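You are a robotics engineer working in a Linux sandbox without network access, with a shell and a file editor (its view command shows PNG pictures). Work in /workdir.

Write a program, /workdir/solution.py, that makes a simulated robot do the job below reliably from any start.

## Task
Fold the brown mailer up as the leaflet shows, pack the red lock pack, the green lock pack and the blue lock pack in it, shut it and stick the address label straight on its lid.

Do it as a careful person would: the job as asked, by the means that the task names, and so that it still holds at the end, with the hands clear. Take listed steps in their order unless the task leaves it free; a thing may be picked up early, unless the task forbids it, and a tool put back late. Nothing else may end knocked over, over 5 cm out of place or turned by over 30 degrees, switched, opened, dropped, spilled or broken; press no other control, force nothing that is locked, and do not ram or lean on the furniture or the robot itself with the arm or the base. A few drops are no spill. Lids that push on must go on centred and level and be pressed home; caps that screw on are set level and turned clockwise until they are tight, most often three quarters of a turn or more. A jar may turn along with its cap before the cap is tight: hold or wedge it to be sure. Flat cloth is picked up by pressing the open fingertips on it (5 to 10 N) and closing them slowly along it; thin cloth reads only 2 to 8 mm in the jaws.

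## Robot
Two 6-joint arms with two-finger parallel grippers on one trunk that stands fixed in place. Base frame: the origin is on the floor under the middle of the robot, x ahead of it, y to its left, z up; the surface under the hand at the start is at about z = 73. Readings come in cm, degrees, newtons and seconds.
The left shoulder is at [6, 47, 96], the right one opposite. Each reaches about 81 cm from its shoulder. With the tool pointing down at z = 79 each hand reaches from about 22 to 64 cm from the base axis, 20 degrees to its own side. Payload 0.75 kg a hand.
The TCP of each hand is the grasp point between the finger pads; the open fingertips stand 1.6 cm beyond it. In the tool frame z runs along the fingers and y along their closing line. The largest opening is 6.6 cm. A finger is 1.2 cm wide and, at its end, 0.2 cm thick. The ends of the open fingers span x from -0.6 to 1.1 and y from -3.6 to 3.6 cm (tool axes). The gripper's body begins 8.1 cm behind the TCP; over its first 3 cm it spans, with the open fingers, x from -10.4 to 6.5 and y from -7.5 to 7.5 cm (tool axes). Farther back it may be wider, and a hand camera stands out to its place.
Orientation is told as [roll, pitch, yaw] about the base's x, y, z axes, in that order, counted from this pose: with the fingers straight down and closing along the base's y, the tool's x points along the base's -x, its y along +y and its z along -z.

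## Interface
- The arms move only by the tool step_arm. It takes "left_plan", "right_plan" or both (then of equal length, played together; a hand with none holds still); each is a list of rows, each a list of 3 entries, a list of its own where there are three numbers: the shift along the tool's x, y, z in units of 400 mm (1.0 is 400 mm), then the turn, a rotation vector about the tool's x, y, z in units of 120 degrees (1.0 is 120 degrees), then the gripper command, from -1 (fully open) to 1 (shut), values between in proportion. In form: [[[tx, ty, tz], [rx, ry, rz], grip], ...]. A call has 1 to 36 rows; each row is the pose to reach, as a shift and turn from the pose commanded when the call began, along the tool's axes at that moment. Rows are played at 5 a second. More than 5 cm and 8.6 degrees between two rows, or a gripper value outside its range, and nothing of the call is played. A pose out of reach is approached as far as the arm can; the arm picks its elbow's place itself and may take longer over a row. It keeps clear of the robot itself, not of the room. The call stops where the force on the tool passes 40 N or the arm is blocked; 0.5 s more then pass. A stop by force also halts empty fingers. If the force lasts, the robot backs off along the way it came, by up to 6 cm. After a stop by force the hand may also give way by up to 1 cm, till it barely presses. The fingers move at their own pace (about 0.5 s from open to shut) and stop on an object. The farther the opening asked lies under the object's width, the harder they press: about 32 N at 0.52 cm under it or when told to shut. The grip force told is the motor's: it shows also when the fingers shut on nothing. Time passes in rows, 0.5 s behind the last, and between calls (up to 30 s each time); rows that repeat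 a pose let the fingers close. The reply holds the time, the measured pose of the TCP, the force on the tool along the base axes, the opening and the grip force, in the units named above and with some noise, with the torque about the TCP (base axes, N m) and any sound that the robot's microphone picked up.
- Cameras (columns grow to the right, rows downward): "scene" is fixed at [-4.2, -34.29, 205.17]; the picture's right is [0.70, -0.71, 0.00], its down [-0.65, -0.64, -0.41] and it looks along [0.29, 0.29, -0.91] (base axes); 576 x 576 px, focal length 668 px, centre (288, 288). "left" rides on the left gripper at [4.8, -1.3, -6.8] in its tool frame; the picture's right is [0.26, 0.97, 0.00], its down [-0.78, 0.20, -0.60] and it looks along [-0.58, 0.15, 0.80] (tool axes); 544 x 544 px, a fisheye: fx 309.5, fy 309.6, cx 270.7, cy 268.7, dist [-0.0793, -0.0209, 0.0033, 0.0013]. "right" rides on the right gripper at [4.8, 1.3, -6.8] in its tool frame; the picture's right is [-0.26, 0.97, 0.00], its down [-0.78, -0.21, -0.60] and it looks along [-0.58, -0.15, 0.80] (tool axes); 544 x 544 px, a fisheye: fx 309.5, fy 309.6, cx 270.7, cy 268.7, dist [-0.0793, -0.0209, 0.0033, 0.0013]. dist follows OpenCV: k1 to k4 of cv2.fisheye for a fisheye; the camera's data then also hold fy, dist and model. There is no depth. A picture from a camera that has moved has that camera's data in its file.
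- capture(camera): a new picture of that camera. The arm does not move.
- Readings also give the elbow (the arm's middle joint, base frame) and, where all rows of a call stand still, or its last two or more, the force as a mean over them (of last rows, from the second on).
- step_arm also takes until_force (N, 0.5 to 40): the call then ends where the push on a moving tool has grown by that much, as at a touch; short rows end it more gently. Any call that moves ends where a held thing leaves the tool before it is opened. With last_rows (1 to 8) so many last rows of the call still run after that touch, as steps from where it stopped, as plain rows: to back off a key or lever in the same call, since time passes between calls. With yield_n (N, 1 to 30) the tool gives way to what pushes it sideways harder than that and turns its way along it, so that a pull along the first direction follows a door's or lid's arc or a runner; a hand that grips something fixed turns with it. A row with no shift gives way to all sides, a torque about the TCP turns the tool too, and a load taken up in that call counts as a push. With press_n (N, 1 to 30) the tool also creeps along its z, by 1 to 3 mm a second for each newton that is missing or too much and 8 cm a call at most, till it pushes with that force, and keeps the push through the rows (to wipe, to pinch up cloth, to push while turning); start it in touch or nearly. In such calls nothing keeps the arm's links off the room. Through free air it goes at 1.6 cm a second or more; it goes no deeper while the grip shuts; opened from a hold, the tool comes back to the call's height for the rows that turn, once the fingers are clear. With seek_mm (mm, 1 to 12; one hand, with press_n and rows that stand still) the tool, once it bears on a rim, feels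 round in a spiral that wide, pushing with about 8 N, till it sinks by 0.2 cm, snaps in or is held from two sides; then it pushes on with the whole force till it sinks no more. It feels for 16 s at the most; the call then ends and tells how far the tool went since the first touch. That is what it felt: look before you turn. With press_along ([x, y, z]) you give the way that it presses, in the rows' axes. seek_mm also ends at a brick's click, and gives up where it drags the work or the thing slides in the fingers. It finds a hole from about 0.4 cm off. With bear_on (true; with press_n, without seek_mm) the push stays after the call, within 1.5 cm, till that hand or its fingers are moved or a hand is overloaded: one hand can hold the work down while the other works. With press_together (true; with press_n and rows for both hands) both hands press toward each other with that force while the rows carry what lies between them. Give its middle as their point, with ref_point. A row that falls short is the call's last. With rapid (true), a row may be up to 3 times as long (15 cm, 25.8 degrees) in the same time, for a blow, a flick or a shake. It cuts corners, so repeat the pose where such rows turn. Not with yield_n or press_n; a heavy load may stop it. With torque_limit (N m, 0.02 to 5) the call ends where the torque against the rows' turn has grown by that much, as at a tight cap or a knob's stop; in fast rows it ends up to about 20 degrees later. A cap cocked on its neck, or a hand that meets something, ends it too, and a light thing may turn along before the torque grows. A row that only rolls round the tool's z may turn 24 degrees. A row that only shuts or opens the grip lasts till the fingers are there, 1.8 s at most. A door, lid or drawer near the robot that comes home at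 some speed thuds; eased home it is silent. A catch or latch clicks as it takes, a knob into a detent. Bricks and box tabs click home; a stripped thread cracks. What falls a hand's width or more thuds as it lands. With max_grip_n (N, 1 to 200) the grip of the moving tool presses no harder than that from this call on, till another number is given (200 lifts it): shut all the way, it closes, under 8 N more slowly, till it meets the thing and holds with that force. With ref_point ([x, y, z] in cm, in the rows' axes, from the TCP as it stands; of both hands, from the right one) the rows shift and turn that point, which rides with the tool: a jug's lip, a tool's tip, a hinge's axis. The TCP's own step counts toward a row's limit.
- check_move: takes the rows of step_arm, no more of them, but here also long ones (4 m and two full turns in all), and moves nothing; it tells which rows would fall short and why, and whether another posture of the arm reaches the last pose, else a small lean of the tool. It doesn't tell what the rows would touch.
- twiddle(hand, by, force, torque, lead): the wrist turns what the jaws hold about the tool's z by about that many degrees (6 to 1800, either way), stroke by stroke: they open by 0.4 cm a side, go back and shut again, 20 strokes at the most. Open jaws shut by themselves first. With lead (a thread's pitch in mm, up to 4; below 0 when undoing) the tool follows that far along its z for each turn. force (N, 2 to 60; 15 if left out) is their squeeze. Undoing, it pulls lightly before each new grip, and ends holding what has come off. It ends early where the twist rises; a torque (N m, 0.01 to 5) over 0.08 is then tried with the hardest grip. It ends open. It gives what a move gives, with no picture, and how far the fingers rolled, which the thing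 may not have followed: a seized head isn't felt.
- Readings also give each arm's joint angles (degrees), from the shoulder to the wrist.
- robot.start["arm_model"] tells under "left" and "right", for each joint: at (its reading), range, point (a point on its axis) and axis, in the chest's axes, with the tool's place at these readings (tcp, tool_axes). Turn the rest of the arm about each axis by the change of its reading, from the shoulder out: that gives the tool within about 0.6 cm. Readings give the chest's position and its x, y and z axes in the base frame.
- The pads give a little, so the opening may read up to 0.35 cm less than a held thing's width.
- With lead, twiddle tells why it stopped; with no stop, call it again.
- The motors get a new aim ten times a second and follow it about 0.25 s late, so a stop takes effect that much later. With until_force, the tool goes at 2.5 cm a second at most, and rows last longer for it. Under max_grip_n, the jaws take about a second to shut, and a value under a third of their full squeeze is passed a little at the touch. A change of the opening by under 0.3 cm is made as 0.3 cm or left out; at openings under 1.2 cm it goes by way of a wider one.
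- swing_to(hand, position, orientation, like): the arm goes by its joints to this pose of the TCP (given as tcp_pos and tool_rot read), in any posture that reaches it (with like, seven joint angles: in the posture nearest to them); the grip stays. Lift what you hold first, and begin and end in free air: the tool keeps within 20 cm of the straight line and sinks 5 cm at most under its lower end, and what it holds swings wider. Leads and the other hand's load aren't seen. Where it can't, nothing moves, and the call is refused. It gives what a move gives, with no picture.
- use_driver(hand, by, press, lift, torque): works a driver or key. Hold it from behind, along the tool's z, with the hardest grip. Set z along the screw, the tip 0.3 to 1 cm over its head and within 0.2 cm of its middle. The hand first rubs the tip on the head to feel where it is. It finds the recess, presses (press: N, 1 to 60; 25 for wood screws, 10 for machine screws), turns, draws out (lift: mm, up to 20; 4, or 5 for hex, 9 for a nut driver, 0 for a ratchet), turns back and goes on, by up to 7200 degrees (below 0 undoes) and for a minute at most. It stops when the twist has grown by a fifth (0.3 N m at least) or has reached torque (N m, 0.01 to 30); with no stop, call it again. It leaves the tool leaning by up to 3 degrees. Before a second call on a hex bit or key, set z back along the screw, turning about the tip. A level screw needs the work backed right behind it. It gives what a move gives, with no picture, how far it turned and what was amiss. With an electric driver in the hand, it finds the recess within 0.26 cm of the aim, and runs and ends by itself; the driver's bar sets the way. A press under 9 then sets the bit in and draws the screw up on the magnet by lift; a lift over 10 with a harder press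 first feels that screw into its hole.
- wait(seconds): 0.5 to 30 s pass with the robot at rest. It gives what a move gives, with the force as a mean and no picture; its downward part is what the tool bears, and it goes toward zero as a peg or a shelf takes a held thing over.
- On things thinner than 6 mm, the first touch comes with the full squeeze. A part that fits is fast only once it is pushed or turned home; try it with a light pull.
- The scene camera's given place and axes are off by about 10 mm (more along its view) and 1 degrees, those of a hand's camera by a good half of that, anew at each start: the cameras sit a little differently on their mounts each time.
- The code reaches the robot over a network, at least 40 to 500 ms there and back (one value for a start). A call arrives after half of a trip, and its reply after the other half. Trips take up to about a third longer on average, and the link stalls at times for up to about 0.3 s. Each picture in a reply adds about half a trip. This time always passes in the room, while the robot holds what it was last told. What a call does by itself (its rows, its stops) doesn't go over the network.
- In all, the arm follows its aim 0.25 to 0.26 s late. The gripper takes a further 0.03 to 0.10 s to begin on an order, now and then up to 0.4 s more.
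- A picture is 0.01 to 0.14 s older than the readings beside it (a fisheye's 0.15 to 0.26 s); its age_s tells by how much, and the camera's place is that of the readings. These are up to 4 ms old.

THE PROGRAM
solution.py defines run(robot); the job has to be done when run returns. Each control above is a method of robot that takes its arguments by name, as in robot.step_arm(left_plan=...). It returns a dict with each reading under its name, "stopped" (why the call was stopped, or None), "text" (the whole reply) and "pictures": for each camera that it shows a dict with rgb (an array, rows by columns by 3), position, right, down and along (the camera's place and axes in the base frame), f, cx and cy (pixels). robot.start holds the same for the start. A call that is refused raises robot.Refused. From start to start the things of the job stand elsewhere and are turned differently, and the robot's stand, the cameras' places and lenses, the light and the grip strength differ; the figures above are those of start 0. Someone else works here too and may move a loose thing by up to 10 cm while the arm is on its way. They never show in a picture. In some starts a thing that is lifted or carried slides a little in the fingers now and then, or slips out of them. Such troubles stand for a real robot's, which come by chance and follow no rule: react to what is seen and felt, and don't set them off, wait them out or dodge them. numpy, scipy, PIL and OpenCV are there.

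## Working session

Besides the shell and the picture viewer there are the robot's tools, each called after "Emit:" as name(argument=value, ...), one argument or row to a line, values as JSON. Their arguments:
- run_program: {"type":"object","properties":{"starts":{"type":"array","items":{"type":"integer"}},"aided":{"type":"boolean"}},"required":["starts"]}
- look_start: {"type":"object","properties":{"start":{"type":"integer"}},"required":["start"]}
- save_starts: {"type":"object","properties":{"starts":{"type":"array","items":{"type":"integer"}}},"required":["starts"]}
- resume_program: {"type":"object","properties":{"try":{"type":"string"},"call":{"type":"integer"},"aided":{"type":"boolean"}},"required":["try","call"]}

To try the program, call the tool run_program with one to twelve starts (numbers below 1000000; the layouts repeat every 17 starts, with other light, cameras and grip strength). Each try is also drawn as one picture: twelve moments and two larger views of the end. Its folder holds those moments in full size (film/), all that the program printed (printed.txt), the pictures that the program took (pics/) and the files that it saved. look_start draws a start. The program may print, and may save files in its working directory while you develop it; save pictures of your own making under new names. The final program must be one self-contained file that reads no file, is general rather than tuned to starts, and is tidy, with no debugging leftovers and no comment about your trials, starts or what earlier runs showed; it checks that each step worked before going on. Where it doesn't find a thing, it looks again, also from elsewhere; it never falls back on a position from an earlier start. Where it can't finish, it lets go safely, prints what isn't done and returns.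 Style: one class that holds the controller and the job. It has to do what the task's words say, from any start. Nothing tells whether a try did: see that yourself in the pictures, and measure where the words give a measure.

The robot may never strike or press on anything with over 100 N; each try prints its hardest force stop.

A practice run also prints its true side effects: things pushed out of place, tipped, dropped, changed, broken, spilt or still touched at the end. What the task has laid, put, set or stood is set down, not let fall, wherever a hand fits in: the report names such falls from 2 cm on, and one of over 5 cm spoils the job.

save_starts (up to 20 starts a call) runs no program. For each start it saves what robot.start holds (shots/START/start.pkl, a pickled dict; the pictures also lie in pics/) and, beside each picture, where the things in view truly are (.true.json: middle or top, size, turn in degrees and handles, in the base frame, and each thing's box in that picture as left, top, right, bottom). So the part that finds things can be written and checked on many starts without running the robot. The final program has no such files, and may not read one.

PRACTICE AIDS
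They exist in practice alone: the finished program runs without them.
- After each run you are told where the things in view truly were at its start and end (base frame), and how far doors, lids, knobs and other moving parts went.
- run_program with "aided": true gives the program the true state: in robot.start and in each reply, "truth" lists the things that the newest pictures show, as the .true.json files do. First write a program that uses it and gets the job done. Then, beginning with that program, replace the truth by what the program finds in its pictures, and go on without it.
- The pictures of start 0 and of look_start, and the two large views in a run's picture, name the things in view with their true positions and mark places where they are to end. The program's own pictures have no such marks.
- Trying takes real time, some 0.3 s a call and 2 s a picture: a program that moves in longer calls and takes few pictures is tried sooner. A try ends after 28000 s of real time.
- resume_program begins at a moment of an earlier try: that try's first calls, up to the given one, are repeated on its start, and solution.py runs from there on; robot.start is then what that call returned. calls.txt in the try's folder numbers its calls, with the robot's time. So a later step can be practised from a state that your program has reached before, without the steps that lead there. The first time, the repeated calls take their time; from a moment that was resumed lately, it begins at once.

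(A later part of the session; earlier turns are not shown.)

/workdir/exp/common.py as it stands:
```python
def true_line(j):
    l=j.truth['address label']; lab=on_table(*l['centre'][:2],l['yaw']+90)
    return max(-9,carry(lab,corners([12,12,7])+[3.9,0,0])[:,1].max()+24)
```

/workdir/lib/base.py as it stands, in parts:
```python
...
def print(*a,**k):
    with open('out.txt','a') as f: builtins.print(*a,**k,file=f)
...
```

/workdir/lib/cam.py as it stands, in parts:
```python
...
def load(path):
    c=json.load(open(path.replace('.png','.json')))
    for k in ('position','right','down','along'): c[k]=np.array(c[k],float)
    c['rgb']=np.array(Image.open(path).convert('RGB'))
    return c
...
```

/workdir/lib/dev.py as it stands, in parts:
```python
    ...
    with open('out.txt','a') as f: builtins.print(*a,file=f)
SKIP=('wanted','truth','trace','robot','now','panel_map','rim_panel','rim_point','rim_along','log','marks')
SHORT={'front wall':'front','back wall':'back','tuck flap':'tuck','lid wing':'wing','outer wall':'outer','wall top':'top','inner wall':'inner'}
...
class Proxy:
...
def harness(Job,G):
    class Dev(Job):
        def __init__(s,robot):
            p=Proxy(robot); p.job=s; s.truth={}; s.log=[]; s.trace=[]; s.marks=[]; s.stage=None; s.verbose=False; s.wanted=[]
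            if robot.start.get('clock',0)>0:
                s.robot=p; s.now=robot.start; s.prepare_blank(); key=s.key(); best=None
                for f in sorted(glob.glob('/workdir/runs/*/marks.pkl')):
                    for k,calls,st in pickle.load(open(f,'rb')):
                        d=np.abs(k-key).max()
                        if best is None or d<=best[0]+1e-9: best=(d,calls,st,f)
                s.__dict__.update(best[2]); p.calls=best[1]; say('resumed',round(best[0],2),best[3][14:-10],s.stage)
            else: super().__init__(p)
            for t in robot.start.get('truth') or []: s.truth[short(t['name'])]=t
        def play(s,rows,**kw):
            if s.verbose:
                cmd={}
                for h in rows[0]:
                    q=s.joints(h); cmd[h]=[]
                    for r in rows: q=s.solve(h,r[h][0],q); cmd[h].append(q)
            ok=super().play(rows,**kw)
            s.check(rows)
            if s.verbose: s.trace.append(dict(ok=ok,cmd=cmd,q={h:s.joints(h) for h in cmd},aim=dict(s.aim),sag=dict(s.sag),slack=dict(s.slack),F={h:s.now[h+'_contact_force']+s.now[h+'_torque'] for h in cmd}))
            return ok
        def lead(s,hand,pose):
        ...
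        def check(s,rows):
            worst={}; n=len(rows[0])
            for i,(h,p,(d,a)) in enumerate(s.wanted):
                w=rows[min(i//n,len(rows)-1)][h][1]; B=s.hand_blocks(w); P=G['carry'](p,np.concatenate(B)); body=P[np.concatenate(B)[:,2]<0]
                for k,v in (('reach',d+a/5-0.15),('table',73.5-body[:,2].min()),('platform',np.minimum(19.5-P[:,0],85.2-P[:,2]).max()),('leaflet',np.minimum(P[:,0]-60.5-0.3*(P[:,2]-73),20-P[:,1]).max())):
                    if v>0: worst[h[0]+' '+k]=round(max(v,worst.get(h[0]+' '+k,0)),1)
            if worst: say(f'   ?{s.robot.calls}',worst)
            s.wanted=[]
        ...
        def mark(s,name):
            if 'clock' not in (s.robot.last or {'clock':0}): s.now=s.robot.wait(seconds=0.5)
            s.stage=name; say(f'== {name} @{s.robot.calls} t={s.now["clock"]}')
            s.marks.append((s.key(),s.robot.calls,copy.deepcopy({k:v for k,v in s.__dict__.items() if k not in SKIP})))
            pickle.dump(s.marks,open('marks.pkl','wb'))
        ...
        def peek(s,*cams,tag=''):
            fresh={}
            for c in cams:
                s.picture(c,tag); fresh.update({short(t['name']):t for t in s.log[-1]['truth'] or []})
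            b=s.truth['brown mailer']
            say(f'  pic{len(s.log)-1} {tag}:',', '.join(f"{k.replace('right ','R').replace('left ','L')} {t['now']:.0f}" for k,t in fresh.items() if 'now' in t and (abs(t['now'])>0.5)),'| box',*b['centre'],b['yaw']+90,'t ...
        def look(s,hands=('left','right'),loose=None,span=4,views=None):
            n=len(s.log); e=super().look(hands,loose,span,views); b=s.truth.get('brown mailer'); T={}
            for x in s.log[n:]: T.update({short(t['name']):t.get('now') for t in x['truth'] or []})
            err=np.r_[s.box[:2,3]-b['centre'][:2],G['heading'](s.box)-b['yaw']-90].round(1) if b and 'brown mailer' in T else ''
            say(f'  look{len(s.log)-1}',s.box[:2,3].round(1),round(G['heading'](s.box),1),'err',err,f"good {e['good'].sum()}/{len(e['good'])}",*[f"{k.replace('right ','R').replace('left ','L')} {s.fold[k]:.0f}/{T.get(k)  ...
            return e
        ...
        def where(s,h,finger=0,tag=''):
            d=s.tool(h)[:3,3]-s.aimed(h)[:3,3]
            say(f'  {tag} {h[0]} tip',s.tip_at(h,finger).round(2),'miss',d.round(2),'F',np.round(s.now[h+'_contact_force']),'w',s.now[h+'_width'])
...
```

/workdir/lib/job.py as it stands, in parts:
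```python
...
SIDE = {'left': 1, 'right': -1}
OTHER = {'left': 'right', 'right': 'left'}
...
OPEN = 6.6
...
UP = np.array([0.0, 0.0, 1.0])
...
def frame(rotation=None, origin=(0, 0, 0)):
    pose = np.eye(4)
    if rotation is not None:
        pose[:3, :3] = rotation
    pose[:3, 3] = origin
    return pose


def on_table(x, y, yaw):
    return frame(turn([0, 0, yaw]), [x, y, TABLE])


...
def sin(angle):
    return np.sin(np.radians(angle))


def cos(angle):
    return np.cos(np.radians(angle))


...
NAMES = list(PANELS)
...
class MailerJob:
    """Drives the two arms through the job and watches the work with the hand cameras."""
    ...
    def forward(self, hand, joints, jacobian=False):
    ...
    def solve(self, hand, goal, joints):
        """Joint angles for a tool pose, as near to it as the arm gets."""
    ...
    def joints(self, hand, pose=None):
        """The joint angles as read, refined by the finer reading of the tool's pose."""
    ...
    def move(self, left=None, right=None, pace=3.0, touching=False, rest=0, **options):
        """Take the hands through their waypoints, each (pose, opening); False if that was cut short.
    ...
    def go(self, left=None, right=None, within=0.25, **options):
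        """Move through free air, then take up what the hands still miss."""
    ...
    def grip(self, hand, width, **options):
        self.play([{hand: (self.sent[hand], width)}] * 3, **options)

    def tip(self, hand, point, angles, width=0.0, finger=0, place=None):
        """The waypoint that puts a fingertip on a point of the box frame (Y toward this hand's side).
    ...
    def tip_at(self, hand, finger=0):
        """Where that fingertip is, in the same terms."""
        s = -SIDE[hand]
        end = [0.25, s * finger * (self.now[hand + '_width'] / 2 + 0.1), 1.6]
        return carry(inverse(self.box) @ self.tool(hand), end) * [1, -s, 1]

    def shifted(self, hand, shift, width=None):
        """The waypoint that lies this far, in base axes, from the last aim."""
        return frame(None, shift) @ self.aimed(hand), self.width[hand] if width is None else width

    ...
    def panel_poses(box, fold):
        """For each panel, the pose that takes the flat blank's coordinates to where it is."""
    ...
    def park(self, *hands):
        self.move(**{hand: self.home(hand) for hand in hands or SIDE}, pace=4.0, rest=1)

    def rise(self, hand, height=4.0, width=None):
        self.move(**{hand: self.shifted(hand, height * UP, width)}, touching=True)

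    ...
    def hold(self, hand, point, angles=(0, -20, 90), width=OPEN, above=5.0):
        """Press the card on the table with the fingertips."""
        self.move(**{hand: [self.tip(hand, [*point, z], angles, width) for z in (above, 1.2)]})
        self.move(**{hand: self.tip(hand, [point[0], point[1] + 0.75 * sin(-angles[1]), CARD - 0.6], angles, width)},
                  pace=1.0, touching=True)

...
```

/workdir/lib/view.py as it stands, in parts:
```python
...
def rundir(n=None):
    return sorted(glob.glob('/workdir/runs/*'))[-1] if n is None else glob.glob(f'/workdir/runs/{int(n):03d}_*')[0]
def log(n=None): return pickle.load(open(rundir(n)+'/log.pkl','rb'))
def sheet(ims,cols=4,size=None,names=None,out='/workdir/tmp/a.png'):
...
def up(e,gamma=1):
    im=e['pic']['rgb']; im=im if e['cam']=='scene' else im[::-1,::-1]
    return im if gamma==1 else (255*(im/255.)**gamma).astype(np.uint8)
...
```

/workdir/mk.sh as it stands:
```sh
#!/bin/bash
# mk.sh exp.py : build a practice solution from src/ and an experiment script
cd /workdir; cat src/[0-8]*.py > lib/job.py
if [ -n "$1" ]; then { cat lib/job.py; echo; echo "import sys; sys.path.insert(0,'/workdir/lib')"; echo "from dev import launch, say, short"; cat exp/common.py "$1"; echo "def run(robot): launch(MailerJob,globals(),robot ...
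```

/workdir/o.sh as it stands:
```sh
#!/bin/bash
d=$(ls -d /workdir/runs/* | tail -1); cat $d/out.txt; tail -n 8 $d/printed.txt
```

```bash
cd /workdir && cat > src/50_fold.py <<'E'

    # ------------------------------------------------------------------ folding

    def lift_edge(self, hand, pivot, length, yaw, angle):
        """Raise a flat flap by its free edge, while the other hand presses the card down in line with it.

        The card is slid against a planted fingertip, which then carries the edge up round the crease.
        """
        outward = np.array([sin(yaw), cos(yaw), 0])

        def at(angle, radius, height=0.0):
            return self.tip(hand, [*pivot, height] + radius * (cos(angle) * outward + sin(angle) * UP), [12, 0, yaw], OPEN, -1)

        self.go(**{hand: [at(0, length + 0.75, 5), at(0, length + 0.75, 1.2)]})
        self.move(**{hand: at(0, length + 0.75, -0.2)}, pace=0.7, touching=True)
        toward = self.box[:3, :3] @ (outward * [1, SIDE[hand], 0])
        self.move(**{OTHER[hand]: self.shifted(OTHER[hand], 1.6 * toward)}, pace=0.5, touching=True)
        self.box = frame(None, toward * ((self.tip_at(hand, -1) - [*pivot, 0]) @ outward - length - 0.05)) @ self.box
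        self.move(**{hand: at(0, length - 1.0, 0.2)}, pace=0.3, touching=True)
        self.move(**{hand: [at(a, length - 1.0, 0.2) for a in np.linspace(0, angle, int(angle / 6))[1:]]},
                  pace=1.0, touching=True, rest=3)
        self.move(**{hand: [at(angle - 6, length + 0.6), at(angle - 10, length + 3)]}, pace=1.0, touching=True)

    def on_back(self, angle, box=None):
        """The frame in which the flat blank's coordinates hold for a back wall at this angle."""
        return self.panel_poses(self.box if box is None else box, {**self.fold, 'back': angle})[NAMES.index('back')]
E
cat > exp/e9.py <<'E'
def script(j):
    j.hold('right',(19.3,6.3),(0,-25,90)); j.where('right',tag='hold')
    j.lift_edge('left',(19.3,8.2),5.4,0,45); j.peek('left',tag='wing'); j.fold['left wing']=22
    j.rise('right',3); j.hold('right',(2.5,4)); j.look(loose={'left wing':10},span=0); j.mark('wing')
    def fork(th,X,Y,z,ro,yaw=0,w=OPEN): return j.tip('left',[X,Y,z],[ro,0,yaw],w,-1,place=j.on_back(th))
    j.go(left=[fork(0,19.3,16,5,35),fork(0,19.3,15,0.6,55)]); j.peek('left',tag='fork')
    j.move(left=fork(0,19.3,11,0.45,55),pace=1,touching=True); j.peek('left',tag='under')
    for a in [(4,19.3,9,0,57),(10,19.3,7.5,0,62),(20,20,7,0,72,8,5),(30,21.5,6.8,0,85,20,3),(40,22.3,6.8,0,90,30,2)]:
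        j.move(left=fork(*a),pace=1,touching=True); j.peek('left',tag=a[0])
    def pinch(th,box=None,w=0,out=0): return j.tip('left',[22.3+out*0.5,6.8+out*0.87,0.15],[90,0,30],w,0,place=j.on_back(th,box))
    j.move(left=pinch(40),pace=0.4,touching=True); j.grip('left',0); j.where('left',tag='pinch'); j.peek('left','right',tag='pinch')
    j.rise('right',6); j.park('right'); j.peek('right',tag='free'); j.mark('pinched')
    j.move(left=[pinch(a) for a in (50,60,70,80)],pace=2,touching=True); j.peek('right',tag=80)
    goal=on_table(41,j.line,0)
    j.move(left=pinch(80,goal),pace=1.5,touching=True); j.box=goal; j.peek('right',tag='moved')
    for th in (110,135,155):
        j.move(left=[pinch(a) for a in (th-18,th-9,th)],pace=2,touching=True); j.peek('right',tag=th)
    j.now=j.robot.wait(seconds=4)
    j.move(left=[pinch(a) for a in np.linspace(145,88,7)],pace=2.5,touching=True); j.grip('left',4)
    j.move(left=pinch(88,w=4,out=9),touching=True); j.peek('right','scene',tag='off'); j.mark('back')
E
./mk.sh exp/e9.py
```

```text
(no output)
```

Emit:
resume_program(
  try="022_start4",
  call=57,
  aided=true,
)

```text
start 4: the program ran to its end; ended at 166 s after 55 calls; force stops 0; side effects: none; picture: runs/023_start4/film.png
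truly, at the start (base frame, cm): brown mailer middle [28.7, -3.6, 73.1], turned -103.0 degrees; red lock pack middle [26.3, 26.7, 74.0], turned -96.0 degrees; brown mailer inside top [29.1, -3.6, 73.3], turned -103.0 degrees; green lock pack middle [37.5, 25.1, 74.0], turned 89.0 degrees; blue lock pack middle [45.9, 14.7, 74.0], turned -88.0 degrees; address label middle [49.5, -35.0, 80.5], turned -111.0 degrees; brown mailer left inner wall middle [33.1, 15.4, 73.1], turned to 0.0 degrees (shut 90.0, open 0.0); brown mailer left wall top middle [32.3, 12.0, 73.1], turned to 0.0 degrees (shut 90.0, open 0.0); brown mailer left back ear middle [40.0, 5.7, 73.1], turned to 0.0 degrees (shut 90.0, open 0.0); brown mailer left outer wall middle [31.5, 8.6, 73.1], turned to -0.0 degrees (shut 90.0, open 0.0); brown mailer right back ear middle [34.7, -16.9, 73.1], turned to 0.0 degrees (shut 90.0, open 0.0); brown mailer left lid wing middle [48.6, 2.6, 73.1], turned to 0.0 degrees (shut 90.0, open 0.0); brown mailer right outer wall middle [25.8, -15.7, 73.1], turned to -0.0 degrees (shut 90.0, open 0.0); brown mailer right wall top middle [25.0, -19.1, 73.1], turned to 0.0 degrees (shut 90.0, open 0.0); brown mailer back wall middle [37.5, -5.6, 73.1], turned to -0.0 degrees (shut 90.0, open 0.0); brown mailer right inner wall middle [24.3, -22.5, 73.1], turned to 0.0 degrees (shut 90.0, open 0.0)
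truly, at the end (base frame, cm): brown mailer middle [28.8, -2.3, 73.2], turned -99.0 degrees; brown mailer inside top [29.2, -2.4, 73.3], turned -99.0 degrees; green lock pack middle [49.3, 28.6, 74.0], turned -90.0 degrees; address label middle [49.5, -35.0, 80.5], turned -111.0 degrees; brown mailer left lid wing middle [48.1, 5.4, 73.2], turned to 0.0 degrees (shut 90.0, open 0.0); brown mailer left back ear middle [39.3, 7.9, 73.2], turned to 0.1 degrees (shut 90.0, open 0.0); brown mailer right inner wall middle [25.9, -21.5, 73.2], turned to -0.0 degrees (shut 90.0, open 0.0); brown mailer right wall top middle [26.4, -18.1, 73.2], turned to -0.0 degrees (shut 90.0, open 0.0); brown mailer right back ear middle [35.8, -15.1, 73.2], turned to 0.1 degrees (shut 90.0, open 0.0); brown mailer right outer wall middle [26.9, -14.7, 73.2], turned to 0.0 degrees (shut 90.0, open 0.0); brown mailer lid middle [46.5, -5.0, 73.2], turned to -0.0 degrees (shut 90.0, open 0.0); brown mailer left wall top middle [31.1, 13.5, 73.2], turned to 0.0 degrees (shut 90.0, open 0.0); brown mailer left inner wall middle [31.7, 16.9, 73.2], turned to -0.0 degrees (shut 90.0, open 0.0); brown mailer left outer wall middle [30.6, 10.1, 73.2], turned to 0.0 degrees (shut 90.0, open 0.0); brown mailer back wall middle [37.7, -3.6, 73.2], turned to -0.0 degrees (shut 90.0, open 0.0); brown mailer right lid wing middle [45.0, -15.4, 73.2], turned to 0.2 degrees (shut 90.0, open 0.0)
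truly, parts that move: brown mailer left inner wall turns from 90 (shut) to 0 (open) degrees: 0 at the start, 0 to 0 on the way, -0 at the end; brown mailer left wall top turns from 90 (shut) to 0 (open) degrees: 0 at the start, 0 to 0 on the way, 0 at the end; brown mailer left back ear turns from 90 (shut) to 0 (open) degrees: 0 at the start, 0 to 0.1 on the way, 0.1 at the end; brown mailer left outer wall turns from 90 (shut) to 0 (open) degrees: -0 at the start, -0 to -0 on the way, 0 at the end; brown mailer right back ear turns from 90 (shut) to 0 (open) degrees: 0 at the start, 0 to 0.1 on the way, 0.1 at the end; brown mailer left lid wing turns from 90 (shut) to 0 (open) degrees: 0 at the start, 0 to 3.9 on the way, 0 at the end; brown mailer right outer wall turns from 90 (shut) to 0 (open) degrees: -0 at the start, -0 to -0 on the way, 0 at the end; brown mailer right wall top turns from 90 (shut) to 0 (open) degrees: 0 at the start, 0 to 0 on the way, -0 at the end
```

```bash
cd /workdir && ./o.sh; python3 lib/view.py - "range(len(L))" 5 300
```

```text
resumed 0.03 022_start4 room
  hold r tip [19.27  6.14  0.44] miss [0.02 0.46 0.74] F [ 2.  0. 16.] w 6.6
  pic0 wing:  | box 28.8 -2.3 73.2 -8.0 tilt 0
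  look2 [28.9 -1.8] -8.8 err [0.1 0.4 0.2] good 132/163 Lwing 7/0
== wing @73 t=113.4
   ?74 {'l leaflet': np.float64(0.7)}
  pic3 fork:  | box 28.8 -2.2 73.1 -9.0 tilt 0
   ?76 {'l leaflet': np.float64(0.6)}
  pic4 under:  | box 28.8 -2.2 73.1 -9.0 tilt 0
  pic5 4:  | box 28.8 -2.2 73.1 -9.0 tilt 0
  pic6 10:  | box 28.8 -2.2 73.1 -9.0 tilt 0
  pic7 20:  | box 28.8 -2.2 73.1 -9.0 tilt 0
   ?84 {'l reach': np.float64(0.1)}
  pic8 30:  | box 28.8 -2.2 73.1 -9.0 tilt 0
   ?86 {'l reach': np.float64(0.7)}
  pic9 40:  | box 28.8 -2.2 73.1 -9.0 tilt 0
   ?88 {'l reach': np.float64(1.1)}
  pinch l tip [18.04  6.92 10.22] miss [-0.07  0.01 -0.6 ] F [-8.  4.  3.] w 0.0
  pic11 pinch:  | box 28.8 -2.2 73.1 -9.0 tilt 0
  pic12 free:  | box 28.8 -2.3 73.2 -9.0 tilt 0
== pinched @95 t=138.1
  pic13 80:  | box 28.8 -2.3 73.2 -9.0 tilt 0
  pic14 moved:  | box 28.8 -2.3 73.2 -9.0 tilt 0
  pic15 110:  | box 28.8 -2.3 73.2 -9.0 tilt 0
   ?102 {'l reach': np.float64(4.2)}
  pic16 135:  | box 28.8 -2.3 73.2 -9.0 tilt 0
   ?104 {'l reach': np.float64(8.9), 'l platform': np.float64(1.5)}
  pic17 155:  | box 28.8 -2.3 73.2 -9.0 tilt 0
   ?107 {'l reach': np.float64(6.6)}
  pic19 off:  | box 28.8 -2.3 73.2 -9.0 tilt 0
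== back @112 t=165.5
end @112 t=165.5
```

View /workdir/tmp/a.png

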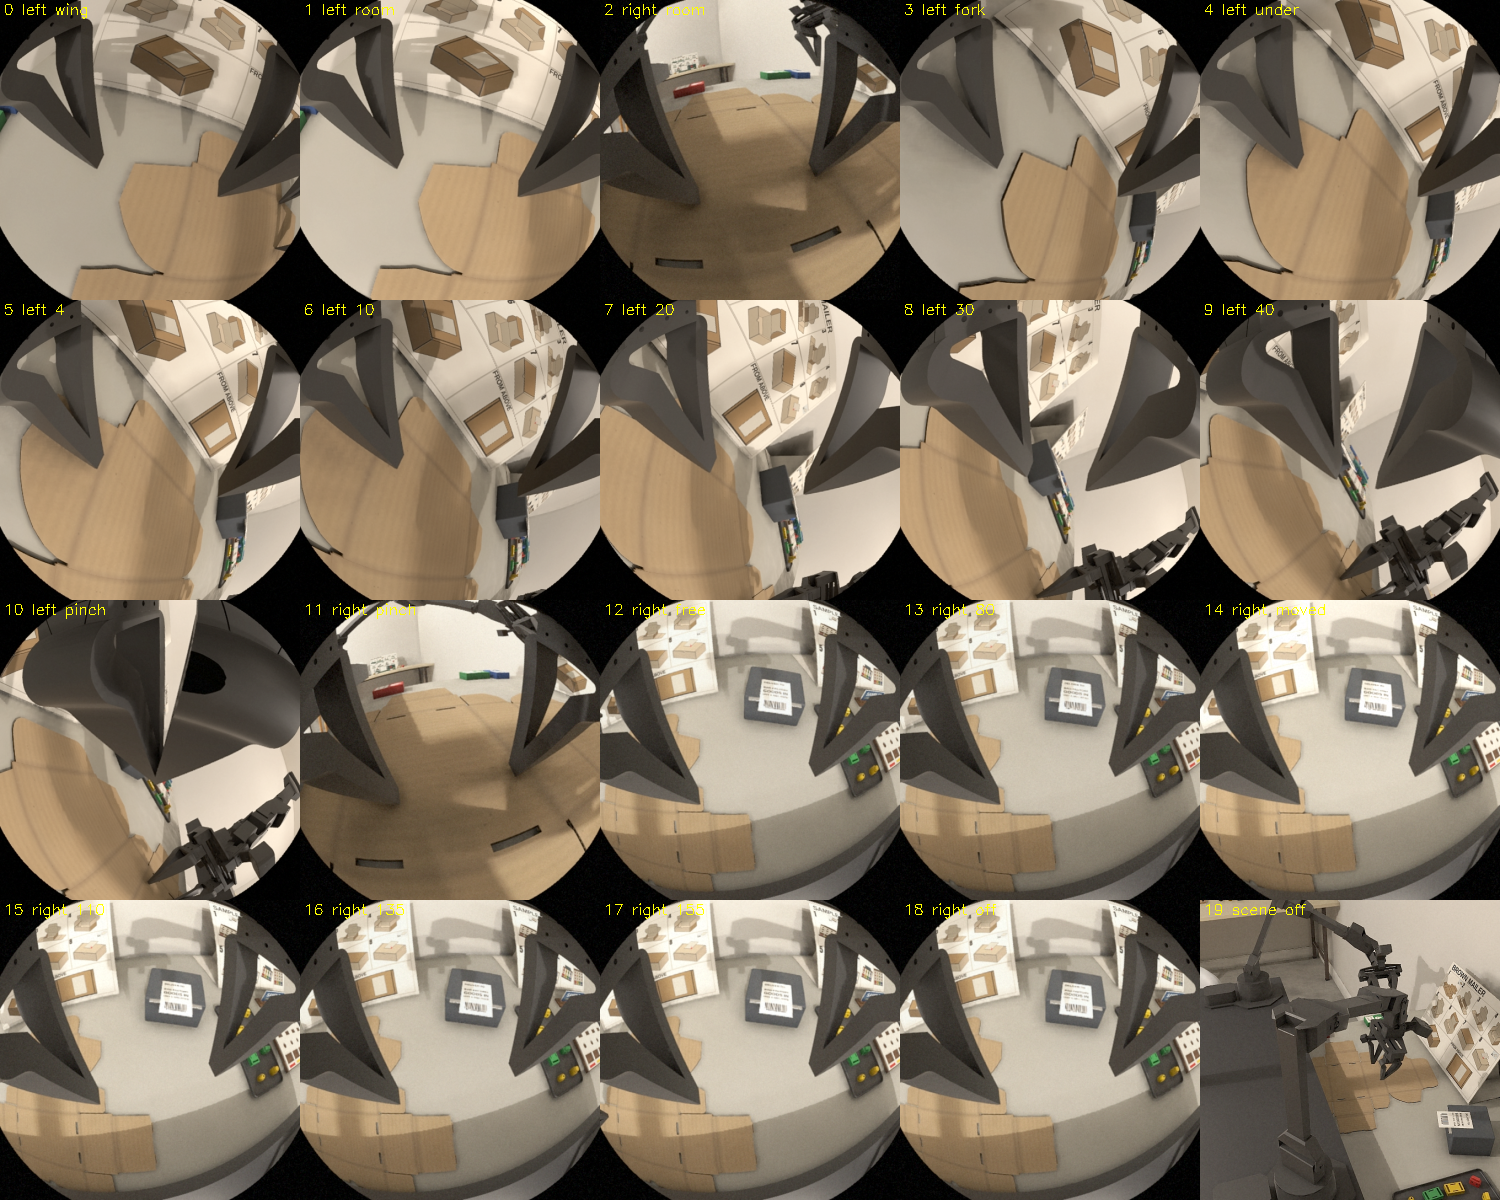

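```bash
cd /workdir && python3 - <<'E'
s=open('lib/dev.py').read()
s=s.replace("round(max(v,worst.get(h[0]+' '+k,0)),1)","round(float(max(v,worst.get(h[0]+' '+k,0))),1)")
s=s.replace("            s.check(rows)\n","""            s.check(rows)
            if s.watch: s.watch()
""").replace("s.wanted=[]\n            if robot","s.wanted=[]; s.watch=None\n            if robot").replace("SKIP=('wanted',","SKIP=('watch','wanted',")
open('lib/dev.py','w').write(s)
E
cat > exp/e10.py <<'E'
def script(j):
    j.hold('right',(19.3,6.3),(0,-25,90)); j.where('right',tag='hold'); j.mark('h')
    def w(): j.where('left',-1); j.where('right'); j.peek('left')
    hand='left'; length=5.4; pivot=(19.3,8.2); outward=np.array([0,1.,0])
    def at(angle, radius, height=0.0):
        return j.tip(hand, [*pivot, height] + radius * (cos(angle) * outward + sin(angle) * UP), [12, 0, 0], OPEN, -1)
    j.go(**{hand: [at(0, length + 0.75, 5), at(0, length + 0.75, 1.2)]}); j.watch=w
    j.move(**{hand: at(0, length + 0.75, -0.2)}, pace=0.7, touching=True)
    toward = j.box[:3, :3] @ (outward * [1, SIDE[hand], 0])
    j.move(**{OTHER[hand]: j.shifted(OTHER[hand], 1.6 * toward)}, pace=0.5, touching=True)
    j.box = frame(None, toward * ((j.tip_at(hand, -1) - [*pivot, 0]) @ outward - length - 0.05)) @ j.box
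    j.move(**{hand: at(0, length - 1.0, 0.2)}, pace=0.3, touching=True)
    for a in (5,10,20): j.move(**{hand: at(a, length - 1.0, 0.2)}, pace=1, touching=True)
E
./mk.sh exp/e10.py
```

```text
(no output)
```

Emit:
resume_program(
  try="022_start4",
  call=57,
  aided=true,
)

```text
start 4: the program ran to its end; ended at 107 s after 16 calls; force stops 0; side effects: order box lid is still touched; picture: runs/024_start4/film.png
truly, at the start (base frame, cm): brown mailer middle [28.7, -3.6, 73.1], turned -103.0 degrees; red lock pack middle [26.3, 26.7, 74.0], turned -96.0 degrees; brown mailer inside top [29.1, -3.6, 73.3], turned -103.0 degrees; green lock pack middle [37.5, 25.1, 74.0], turned 89.0 degrees; blue lock pack middle [45.9, 14.7, 74.0], turned -88.0 degrees; address label middle [49.5, -35.0, 80.5], turned -111.0 degrees; brown mailer left inner wall middle [33.1, 15.4, 73.1], turned to 0.0 degrees (shut 90.0, open 0.0); brown mailer left wall top middle [32.3, 12.0, 73.1], turned to 0.0 degrees (shut 90.0, open 0.0); brown mailer left back ear middle [40.0, 5.7, 73.1], turned to 0.0 degrees (shut 90.0, open 0.0); brown mailer left outer wall middle [31.5, 8.6, 73.1], turned to -0.0 degrees (shut 90.0, open 0.0); brown mailer right back ear middle [34.7, -16.9, 73.1], turned to 0.0 degrees (shut 90.0, open 0.0); brown mailer left lid wing middle [48.6, 2.6, 73.1], turned to 0.0 degrees (shut 90.0, open 0.0); brown mailer right outer wall middle [25.8, -15.7, 73.1], turned to -0.0 degrees (shut 90.0, open 0.0); brown mailer right wall top middle [25.0, -19.1, 73.1], turned to 0.0 degrees (shut 90.0, open 0.0); brown mailer back wall middle [37.5, -5.6, 73.1], turned to -0.0 degrees (shut 90.0, open 0.0); brown mailer right inner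 wall middle [24.3, -22.5, 73.1], turned to 0.0 degrees (shut 90.0, open 0.0)
truly, at the end (base frame, cm): brown mailer middle [28.8, -2.3, 73.2], turned -99.0 degrees; red lock pack middle [26.3, 26.7, 74.0], turned -96.0 degrees; green lock pack middle [49.3, 28.6, 74.0], turned -90.0 degrees; blue lock pack middle [56.5, 28.6, 74.0], turned 0.0 degrees; address label middle [49.5, -35.0, 80.5], turned -111.0 degrees; brown mailer right lid wing middle [45.0, -15.5, 73.2], turned to 0.2 degrees (shut 90.0, open 0.0); brown mailer left lid wing middle [48.2, 5.4, 73.1], turned to -0.0 degrees (shut 90.0, open 0.0); brown mailer lid middle [46.6, -5.0, 73.1], turned to 0.0 degrees (shut 90.0, open 0.0); brown mailer tuck flap middle [55.0, -6.3, 73.2], turned to 0.1 degrees (shut 90.0, open 0.0); brown mailer left back ear middle [39.4, 7.8, 73.2], turned to 0.1 degrees (shut 90.0, open 0.0); brown mailer right back ear middle [35.9, -15.1, 73.2], turned to 0.1 degrees (shut 90.0, open 0.0); brown mailer back wall middle [37.8, -3.7, 73.1], turned to -0.0 degrees (shut 90.0, open 0.0); brown mailer left outer wall middle [30.7, 10.0, 73.2], turned to -0.0 degrees (shut 90.0, open 0.0); brown mailer right outer wall middle [26.9, -14.7, 73.2], turned to 0.0 degrees (shut 90.0, open 0.0); brown mailer left wall top middle [31.3, 13.5, 73.2], turned to 0.0 degrees (shut 90.0, open 0.0); brown mailer right wall top middle [26.4, -18.1, 73.2], turned to -0.0 degrees (shut 90.0, open 0.0)
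truly, parts that move: brown mailer left inner wall turns from 90 (shut) to 0 (open) degrees: 0 at the start, 0 to 0 on the way, -0 at the end; brown mailer left wall top turns from 90 (shut) to 0 (open) degrees: 0 at the start, 0 to 0 on the way, 0 at the end; brown mailer left back ear turns from 90 (shut) to 0 (open) degrees: 0 at the start, 0 to 0.1 on the way, 0.1 at the end; brown mailer left outer wall turns from 90 (shut) to 0 (open) degrees: -0 at the start, -0 to -0 on the way, -0 at the end; brown mailer right back ear turns from 90 (shut) to 0 (open) degrees: 0 at the start, 0 to 0.1 on the way, 0.1 at the end; brown mailer left lid wing turns from 90 (shut) to 0 (open) degrees: 0 at the start, 0 to 6.9 on the way, -0 at the end; brown mailer right outer wall turns from 90 (shut) to 0 (open) degrees: -0 at the start, -0 to -0 on the way, 0 at the end; brown mailer right wall top turns from 90 (shut) to 0 (open) degrees: 0 at the start, 0 to 0 on the way, -0 at the end
```

```bash
cd /workdir && ./o.sh; python3 - <<'E'
import sys; sys.path.insert(0,'lib')
import view
L=view.log()
view.sheet([view.up(e,0.8)[200:400,90:290] for e in L],3,400)
E
```

```text
resumed 0.03 022_start4 room
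  hold r tip [19.27  6.14  0.44] miss [0.02 0.46 0.74] F [ 2.  0. 16.] w 6.6
== h @59 t=92.9
   l tip [19.39 14.5  -0.33] miss [ 0.13  0.13 -0.15] F [-14.  13.   7.] w 6.6
   r tip [19.27  6.14  0.44] miss [0.03 0.46 0.74] F [ 1. -0. 14.] w 6.6
  pic0 :  | box 27.7 -3.7 73.2 -7.0 tilt 0
   l tip [19.53 14.63 -0.32] miss [ 0.29  0.23 -0.14] F [-13.  12.   7.] w 6.6
   r tip [19.89  5.31  0.39] miss [ 0.54 -0.38  0.69] F [-12. -13.  16.] w 6.6
  pic1 :  | box 28.4 -2.8 73.2 -7.0 tilt 0
   l tip [20.08 13.72 -0.03] miss [ 0.95  0.98 -0.27] F [-15.  17.   4.] w 6.6
   r tip [19.98  6.17  0.44] miss [ 0.64 -0.27  0.74] F [ -7. -10.  14.] w 6.6
  pic2 : Lwing 3 | box 28.8 -2.4 73.2 -9.0 tilt 0
   l tip [20.13 13.69  0.3 ] miss [ 1.    0.97 -0.32] F [ 4. -1. -7.] w 6.6
   r tip [19.99  6.15  0.44] miss [ 0.65 -0.25  0.74] F [-8. -9. 14.] w 6.6
  pic3 : Lwing 7 | box 28.8 -2.4 73.2 -9.0 tilt 0
   l tip [20.06 13.26  1.  ] miss [0.85 0.62 0.02] F [ 6. -4. -5.] w 6.6
   r tip [20.    6.12  0.46] miss [ 0.66 -0.23  0.75] F [-6. -8. 13.] w 6.6
  pic4 :  | box 28.8 -2.3 73.2 -9.0 tilt 0
   l tip [19.77 12.24  2.1 ] miss [ 0.43 -0.13  0.42] F [ 14. -13.  -6.] w 6.6
   r tip [20.02  6.13  0.44] miss [ 0.68 -0.24  0.73] F [-8. -8. 13.] w 6.6
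  pic5 :  | box 28.8 -2.3 73.2 -9.0 tilt 0
end @73 t=106.8
```

View /workdir/tmp/a.png

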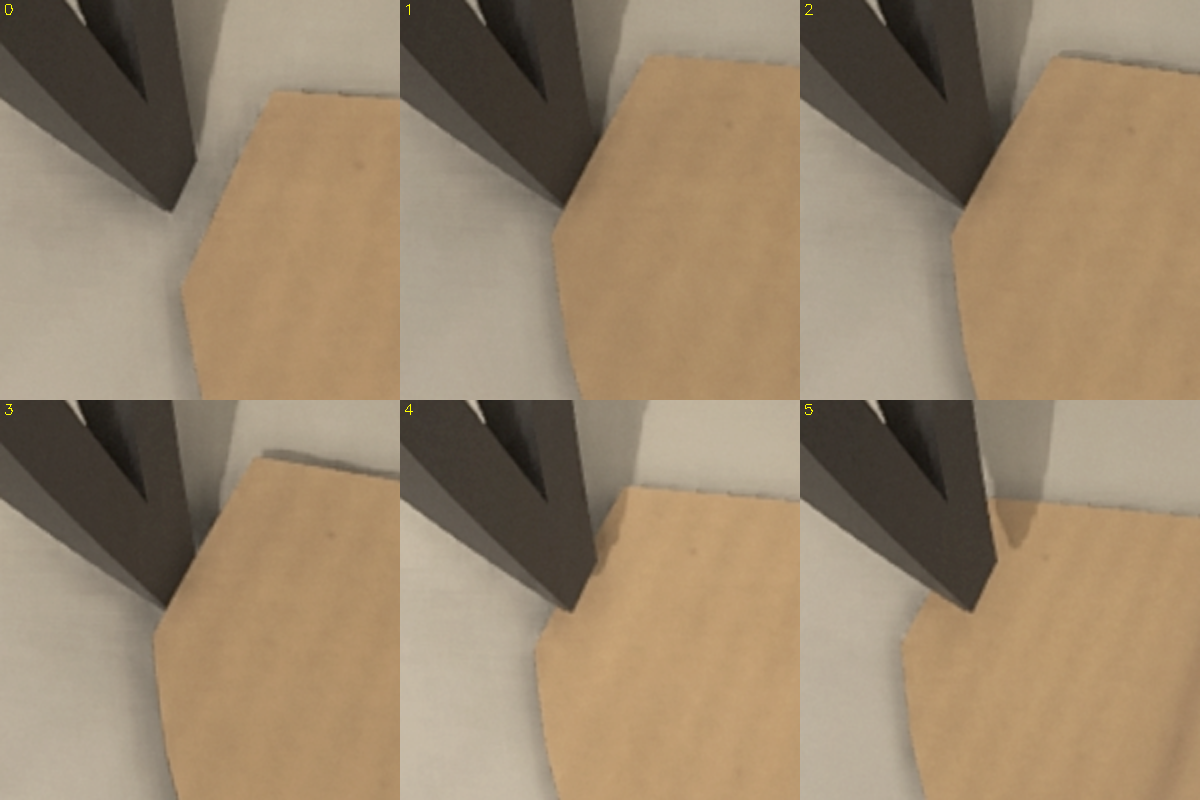

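```bash
cd /workdir && cat > tmp/k.py <<'E'
import sys,pickle,glob; sys.path.insert(0,'lib')
import job,numpy as np,view,dev
from job import *
class R: pass
r=R(); r.start=pickle.load(open('shots/4/start.pkl','rb')); j=MailerJob(r)
D=[]
for n in (23,24,19,20,21,18):
    for e in view.log(n):
        j.now=e['now']; st=e['state']
        for h in SIDE:
            q=j.joints(h); qc=j.solve(h,st['sent'][h],q) if True else 0
            p,J=j.forward(h,q,True); J=J.copy(); J[:3]/=100
            tau=J.T@np.r_[j.now[h+'_contact_force'],j.now[h+'_torque']]
            D.append(np.r_[qc-q,tau,np.linalg.norm((p[:3,3]-12*p[:3,2]-j.chain[h]['points'][1])[:2])])
D=np.unique(np.round(D,2),axis=0); D=D[np.abs(D[:,:6]).max(1)<8]
for k in range(6):
    A=np.c_[np.radians(D[:,k]),np.ones(len(D))]; c=np.linalg.lstsq(A,-D[:,6+k],rcond=None)[0]
    print(k,c.round(2),'res',np.std(A@c+D[:,6+k]).round(2),'range',D[:,k].min(),D[:,k].max(), 'tau sd',D[:,6+k].std().round(2))
E
python3 tmp/k.py
```

```text
0 [53.83 -0.03] res 0.72 range -0.7 2.02 tau sd 0.88
1 [145.7    0.84] res 1.88 range -2.75 2.0 tau sd 3.05
2 [101.92  -0.54] res 1.82 range -1.18 2.13 tau sd 2.15
3 [-3.89  0.05] res 0.32 range -0.91 1.45 tau sd 0.32
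4 [77.62 -0.13] res 1.3 range -1.27 0.81 tau sd 1.4
5 [-0.22 -0.01] res 0.05 range -2.0 1.15 tau sd 0.05
```

```bash
cd /workdir && cat >> tmp/k.py <<'E'
T=pickle.load(open(view.rundir(17)+'/trace.pkl','rb'))
rows=[]
for t in T:
    if not t['ok']: continue
    for h in t['cmd']:
        rows.append((h,t['cmd'][h][-1]-t['q'][h],t['q'][h],np.array(t['F'][h]),17))
for n in (23,24,19,20,21,18):
    for e in view.log(n):
        j.now=e['now']; st=e['state']
        for h in SIDE:
            q=j.joints(h); qc=j.solve(h,st['sent'][h],q)
            if not any(np.allclose(qc-q,r[1],atol=0.03) for r in rows) and np.abs(qc-q).max()<8: rows.append((h,qc-q,q,np.r_[j.now[h+'_contact_force'],j.now[h+'_torque']],n))
print(len(rows))
for h,dq,q,F,n in rows:
    p,J=j.forward(h,q,True); J=J.copy(); J[:3]/=100
    if np.abs(F[:3]).max()>13: print(n,h[0],dq.round(2),'F',F.round(1),'JtF',(-J[:3].T@F[:3]).round(1),'JtT',(-J[3:].T@F[3:]).round(1))
E
python3 tmp/k.py | tail -n +7 | head -40
```

```text
120
17 r [-0.11  2.13 -0.64 -0.4  -1.59  0.01] F [-13.4 -11.9  29.5  -0.2   0.4   0. ] JtF [ 0.3  7.6 -2.6  0.1 -3.7 -0. ] JtT [-0.  -0.4 -0.4 -0.1 -0.4  0. ]
17 r [-0.19  2.11  0.43  0.63 -1.12  0.34] F [-5.9 -5.1 38.3 -0.3  0.6  0.2] JtF [ 0.1 13.3  3.5  0.1 -1.7 -0. ] JtT [-0.2 -0.6 -0.6  0.  -0.6  0.2]
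17 r [ 0.26  1.82 -0.62  0.65 -1.22 -0.64] F [-19.3 -11.9  30.4  -0.3  -0.1  -0.1] JtF [-0.1  9.  -2.6  0.1 -4.   0. ] JtT [ 0.1 -0.1 -0.1  0.2  0.1 -0. ]
17 r [ 1.45  2.5   1.51 -0.06  0.1   0.22] F [ 6.9 -3.2 28.3 -0.2  0.2  0.1] JtF [ 2.9 14.   8.5 -0.8  1.6 -0. ] JtT [-0.1 -0.2 -0.2  0.2 -0.2  0.1]
17 r [-1.11  2.67  0.94 -0.98 -0.33 -0.75] F [-2.1  0.7 30.7 -0.2  0.3  0.1] JtF [-0.8 13.7  6.3 -1.3 -0.4  0. ] JtT [-0.1 -0.4 -0.4  0.1 -0.3 -0. ]
23 l [ 0.02 -1.55  0.3   0.36 -0.11 -0.21] F [ 15.7 -13.   -3.9   0.2   0.1  -0. ] JtF [ 0.7  1.   4.7 -0.   4.   0. ] JtT [-0.  -0.2 -0.2  0.1 -0.2  0. ]
23 r [-0.35  1.24  0.71  0.64 -0.66 -0.59] F [ 0.9 -0.7 14.3 -0.2  0.7  0.3] JtF [ 0.5  6.5  3.4 -0.2  0.7 -0. ] JtT [-0.3 -0.6 -0.6 -0.1 -0.7  0. ]
23 r [-0.29  1.23  0.7   0.29 -0.65 -0.3 ] F [-1.2 -1.1 15.6 -0.2  0.6  0.3] JtF [-0.2  6.8  3.1 -0.3  0.3  0. ] JtT [-0.3 -0.5 -0.5 -0.  -0.7  0.1]
23 r [-0.31  1.23  0.69  0.34 -0.61 -0.46] F [-1.5 -1.  15.3 -0.2  0.6  0.2] JtF [-0.4  6.7  3.  -0.3  0.3  0. ] JtT [-0.2 -0.5 -0.5 -0.1 -0.7  0. ]
23 r [-0.32  1.24  0.67  0.39 -0.58 -0.62] F [-2.4 -2.  15.3 -0.1  0.6  0.2] JtF [-0.5  6.4  2.4 -0.3  0.   0. ] JtT [-0.2 -0.4 -0.4 -0.1 -0.6  0. ]
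23 l [-0.28 -0.39  1.19  0.26 -0.   -1.12] F [-14.7   7.2   5.4   0.1  -0.1   0.2] JtF [-3.5  0.9 -1.6  0.4 -3.4  0. ] JtT [ 0.2  0.   0.   0.   0.2 -0. ]
23 r [-0.29  1.25  0.62  0.13 -0.48 -0.33] F [-1.8 -2.1 14.9 -0.1  0.6  0.2] JtF [-0.2  6.3  2.4 -0.2  0.1  0. ] JtT [-0.2 -0.4 -0.4 -0.1 -0.6 -0. ]
24 l [-0.1   0.01  0.48  0.6  -0.64 -0.74] F [-14.4  13.3   6.7   0.2   0.1   0.1] JtF [-0.4 -0.1 -3.9  0.1 -3.8 -0. ] JtT [ 0.1 -0.2 -0.2  0.  -0.1 -0.1]
24 r [-0.33  1.2   0.72 -0.3  -0.76 -0.38] F [ 1.4 -0.1 14.4 -0.1  0.6  0.3] JtF [ 0.5  7.7  4.3 -0.6  0.5 -0. ] JtT [-0.3 -0.5 -0.5  0.1 -0.6  0.1]
24 r [ 0.98  1.22 -0.34 -0.24 -0.56  0.13] F [-12.  -13.4  16.   -0.1   0.2   0.1] JtF [ 1.2  4.8 -2.3  0.4 -2.5  0. ] JtT [-0.1 -0.2 -0.2  0.  -0.2  0. ]
24 l [ 1.23 -0.6   1.02  0.64 -1.13 -0.06] F [-15.   16.7   3.6  -0.1  -0.1   0. ] JtF [ 1.  -2.5 -5.4  0.5 -4.3 -0. ] JtT [ 0.   0.2  0.2 -0.   0.2 -0. ]
24 r [ 0.96  1.15 -0.14 -0.4  -0.48  0.1 ] F [ -7.1 -10.2  13.8  -0.1   0.5   0.2] JtF [ 1.6  4.9 -0.6  0.3 -1.4  0. ] JtT [-0.2 -0.5 -0.5 -0.  -0.6 -0. ]
24 r [ 0.92  1.16 -0.16 -0.35 -0.35  0.03] F [-8.5 -9.3 13.7 -0.1  0.4  0.2] JtF [ 0.8  4.7 -0.9  0.2 -1.7  0. ] JtT [-0.2 -0.4 -0.4  0.  -0.4  0. ]
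24 l [ 0.22 -1.62  0.38  0.15  0.02  0.06] F [ 13.7 -12.9  -5.8  -0.2  -0.1   0. ] JtF [ 0.4 -0.   3.5 -0.   3.6  0. ] JtT [ 0.   0.2  0.2 -0.1  0.2 -0. ]
19 l [ 1.    1.11 -0.42  0.54 -0.53  0.42] F [-6.4 13.6 12.2 -0.   0.3 -0.1] JtF [ 0.3  3.1 -2.7  0.2 -2.2  0. ] JtT [-0.1 -0.1 -0.1 -0.1 -0.2 -0. ]
19 r [ 0.47  1.08 -0.17 -0.16 -0.93 -0.28] F [-5.2 -7.7 21.8 -1.   0.3 -0. ] JtF [ 0.5  5.3 -0.7  0.1 -1.3 -0. ] JtT [ 0.  -0.9 -0.9  0.2 -0.6 -0.1]
19 l [ 1.04  1.1  -0.34  0.56 -0.6   0.42] F [-4.7 13.2 13.1  0.   0.3 -0.2] JtF [ 1.   3.8 -2.   0.3 -1.8  0. ] JtT [-0.1 -0.2 -0.2 -0.1 -0.3  0. ]
19 r [ 1.54 -0.69 -0.73  0.99 -0.64 -0.09] F [ -4.9 -13.8  -3.   -0.1  -0.2  -0.1] JtF [ 2.  -3.7 -6.4  0.9 -2.  -0. ] JtT [ 0.1  0.1  0.1  0.   0.2 -0. ]
19 l [ 1.    1.09 -0.3   0.83 -0.63  0.25] F [-5.4 13.4 13.3  0.   0.3 -0.2] JtF [ 0.7  3.8 -2.1  0.2 -1.9  0. ] JtT [-0.2 -0.2 -0.2 -0.  -0.3  0.1]
19 l [ 1.    1.06 -0.23  0.85 -0.66  0.22] F [-3.7 12.8 13.4  0.   0.3 -0.2] JtF [ 1.3  4.1 -1.5  0.3 -1.6  0. ] JtT [-0.2 -0.2 -0.2 -0.1 -0.3  0. ]
19 r [ 2.02 -0.58 -1.18  0.29 -0.47  0.65] F [ -2.2 -13.3  -3.2  -0.2  -0.2  -0. ] JtF [ 2.5 -3.  -5.4  1.1 -1.8 -0. ] JtT [ 0.  -0.  -0.   0.1  0.  -0. ]
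19 r [ 1.83 -0.01 -0.9  -0.17 -0.93  0.44] F [ -5.  -14.4   7.5  -0.4   0.   -0.1] JtF [ 2.   0.5 -4.3  0.9 -2.3 -0. ] JtT [ 0.1 -0.3 -0.3  0.1 -0.2 -0.1]
19 l [ 1.01  1.04 -0.18  0.91 -0.67  0.09] F [-4.  12.1 14.4  0.2  0.5 -0.2] JtF [ 1.   4.7 -1.1  0.2 -1.5  0. ] JtT [-0.2 -0.4 -0.4 -0.1 -0.5  0. ]
19 r [ 0.43  1.45 -0.08 -0.33 -0.34 -0.18] F [-6.6 -7.3 16.3 -0.5  0.2 -0.1] JtF [-0.3  4.7 -0.3 -0.1 -1.5 -0. ] JtT [ 0.1 -0.5 -0.5  0.1 -0.4 -0.1]
20 l [ 0.24  0.88  0.59  0.5  -0.3  -0.23] F [-0.8  0.9 13.3  0.3  0.6 -0.2] JtF [-0.1  6.4  3.  -0.3  0.4 -0. ] JtT [-0.2 -0.5 -0.5 -0.1 -0.6  0. ]
20 l [ 0.22  0.89  0.57  0.55 -0.26 -0.38] F [-1.   2.2 13.1  0.2  0.6 -0.2] JtF [ 0.1  6.   2.5 -0.2  0.2 -0. ] JtT [-0.2 -0.5 -0.5 -0.2 -0.6 -0. ]
20 l [ 0.01  2.    0.95 -0.1  -0.06 -0.7 ] F [-1.4  4.2 25.9  0.2  1.  -0.3] JtF [ 0.4 12.3  5.4 -0.4  0.6 -0. ] JtT [-0.3 -0.7 -0.7 -0.3 -0.9 -0.1]
20 r [-0.01 -1.5  -0.82 -0.13  0.66 -0.72] F [  3.5   6.4 -16.4   0.3  -0.2  -0.1] JtF [-0.3 -6.  -1.3 -0.2  1.5  0. ] JtT [ 0.1  0.4  0.4 -0.1  0.4 -0.1]
```

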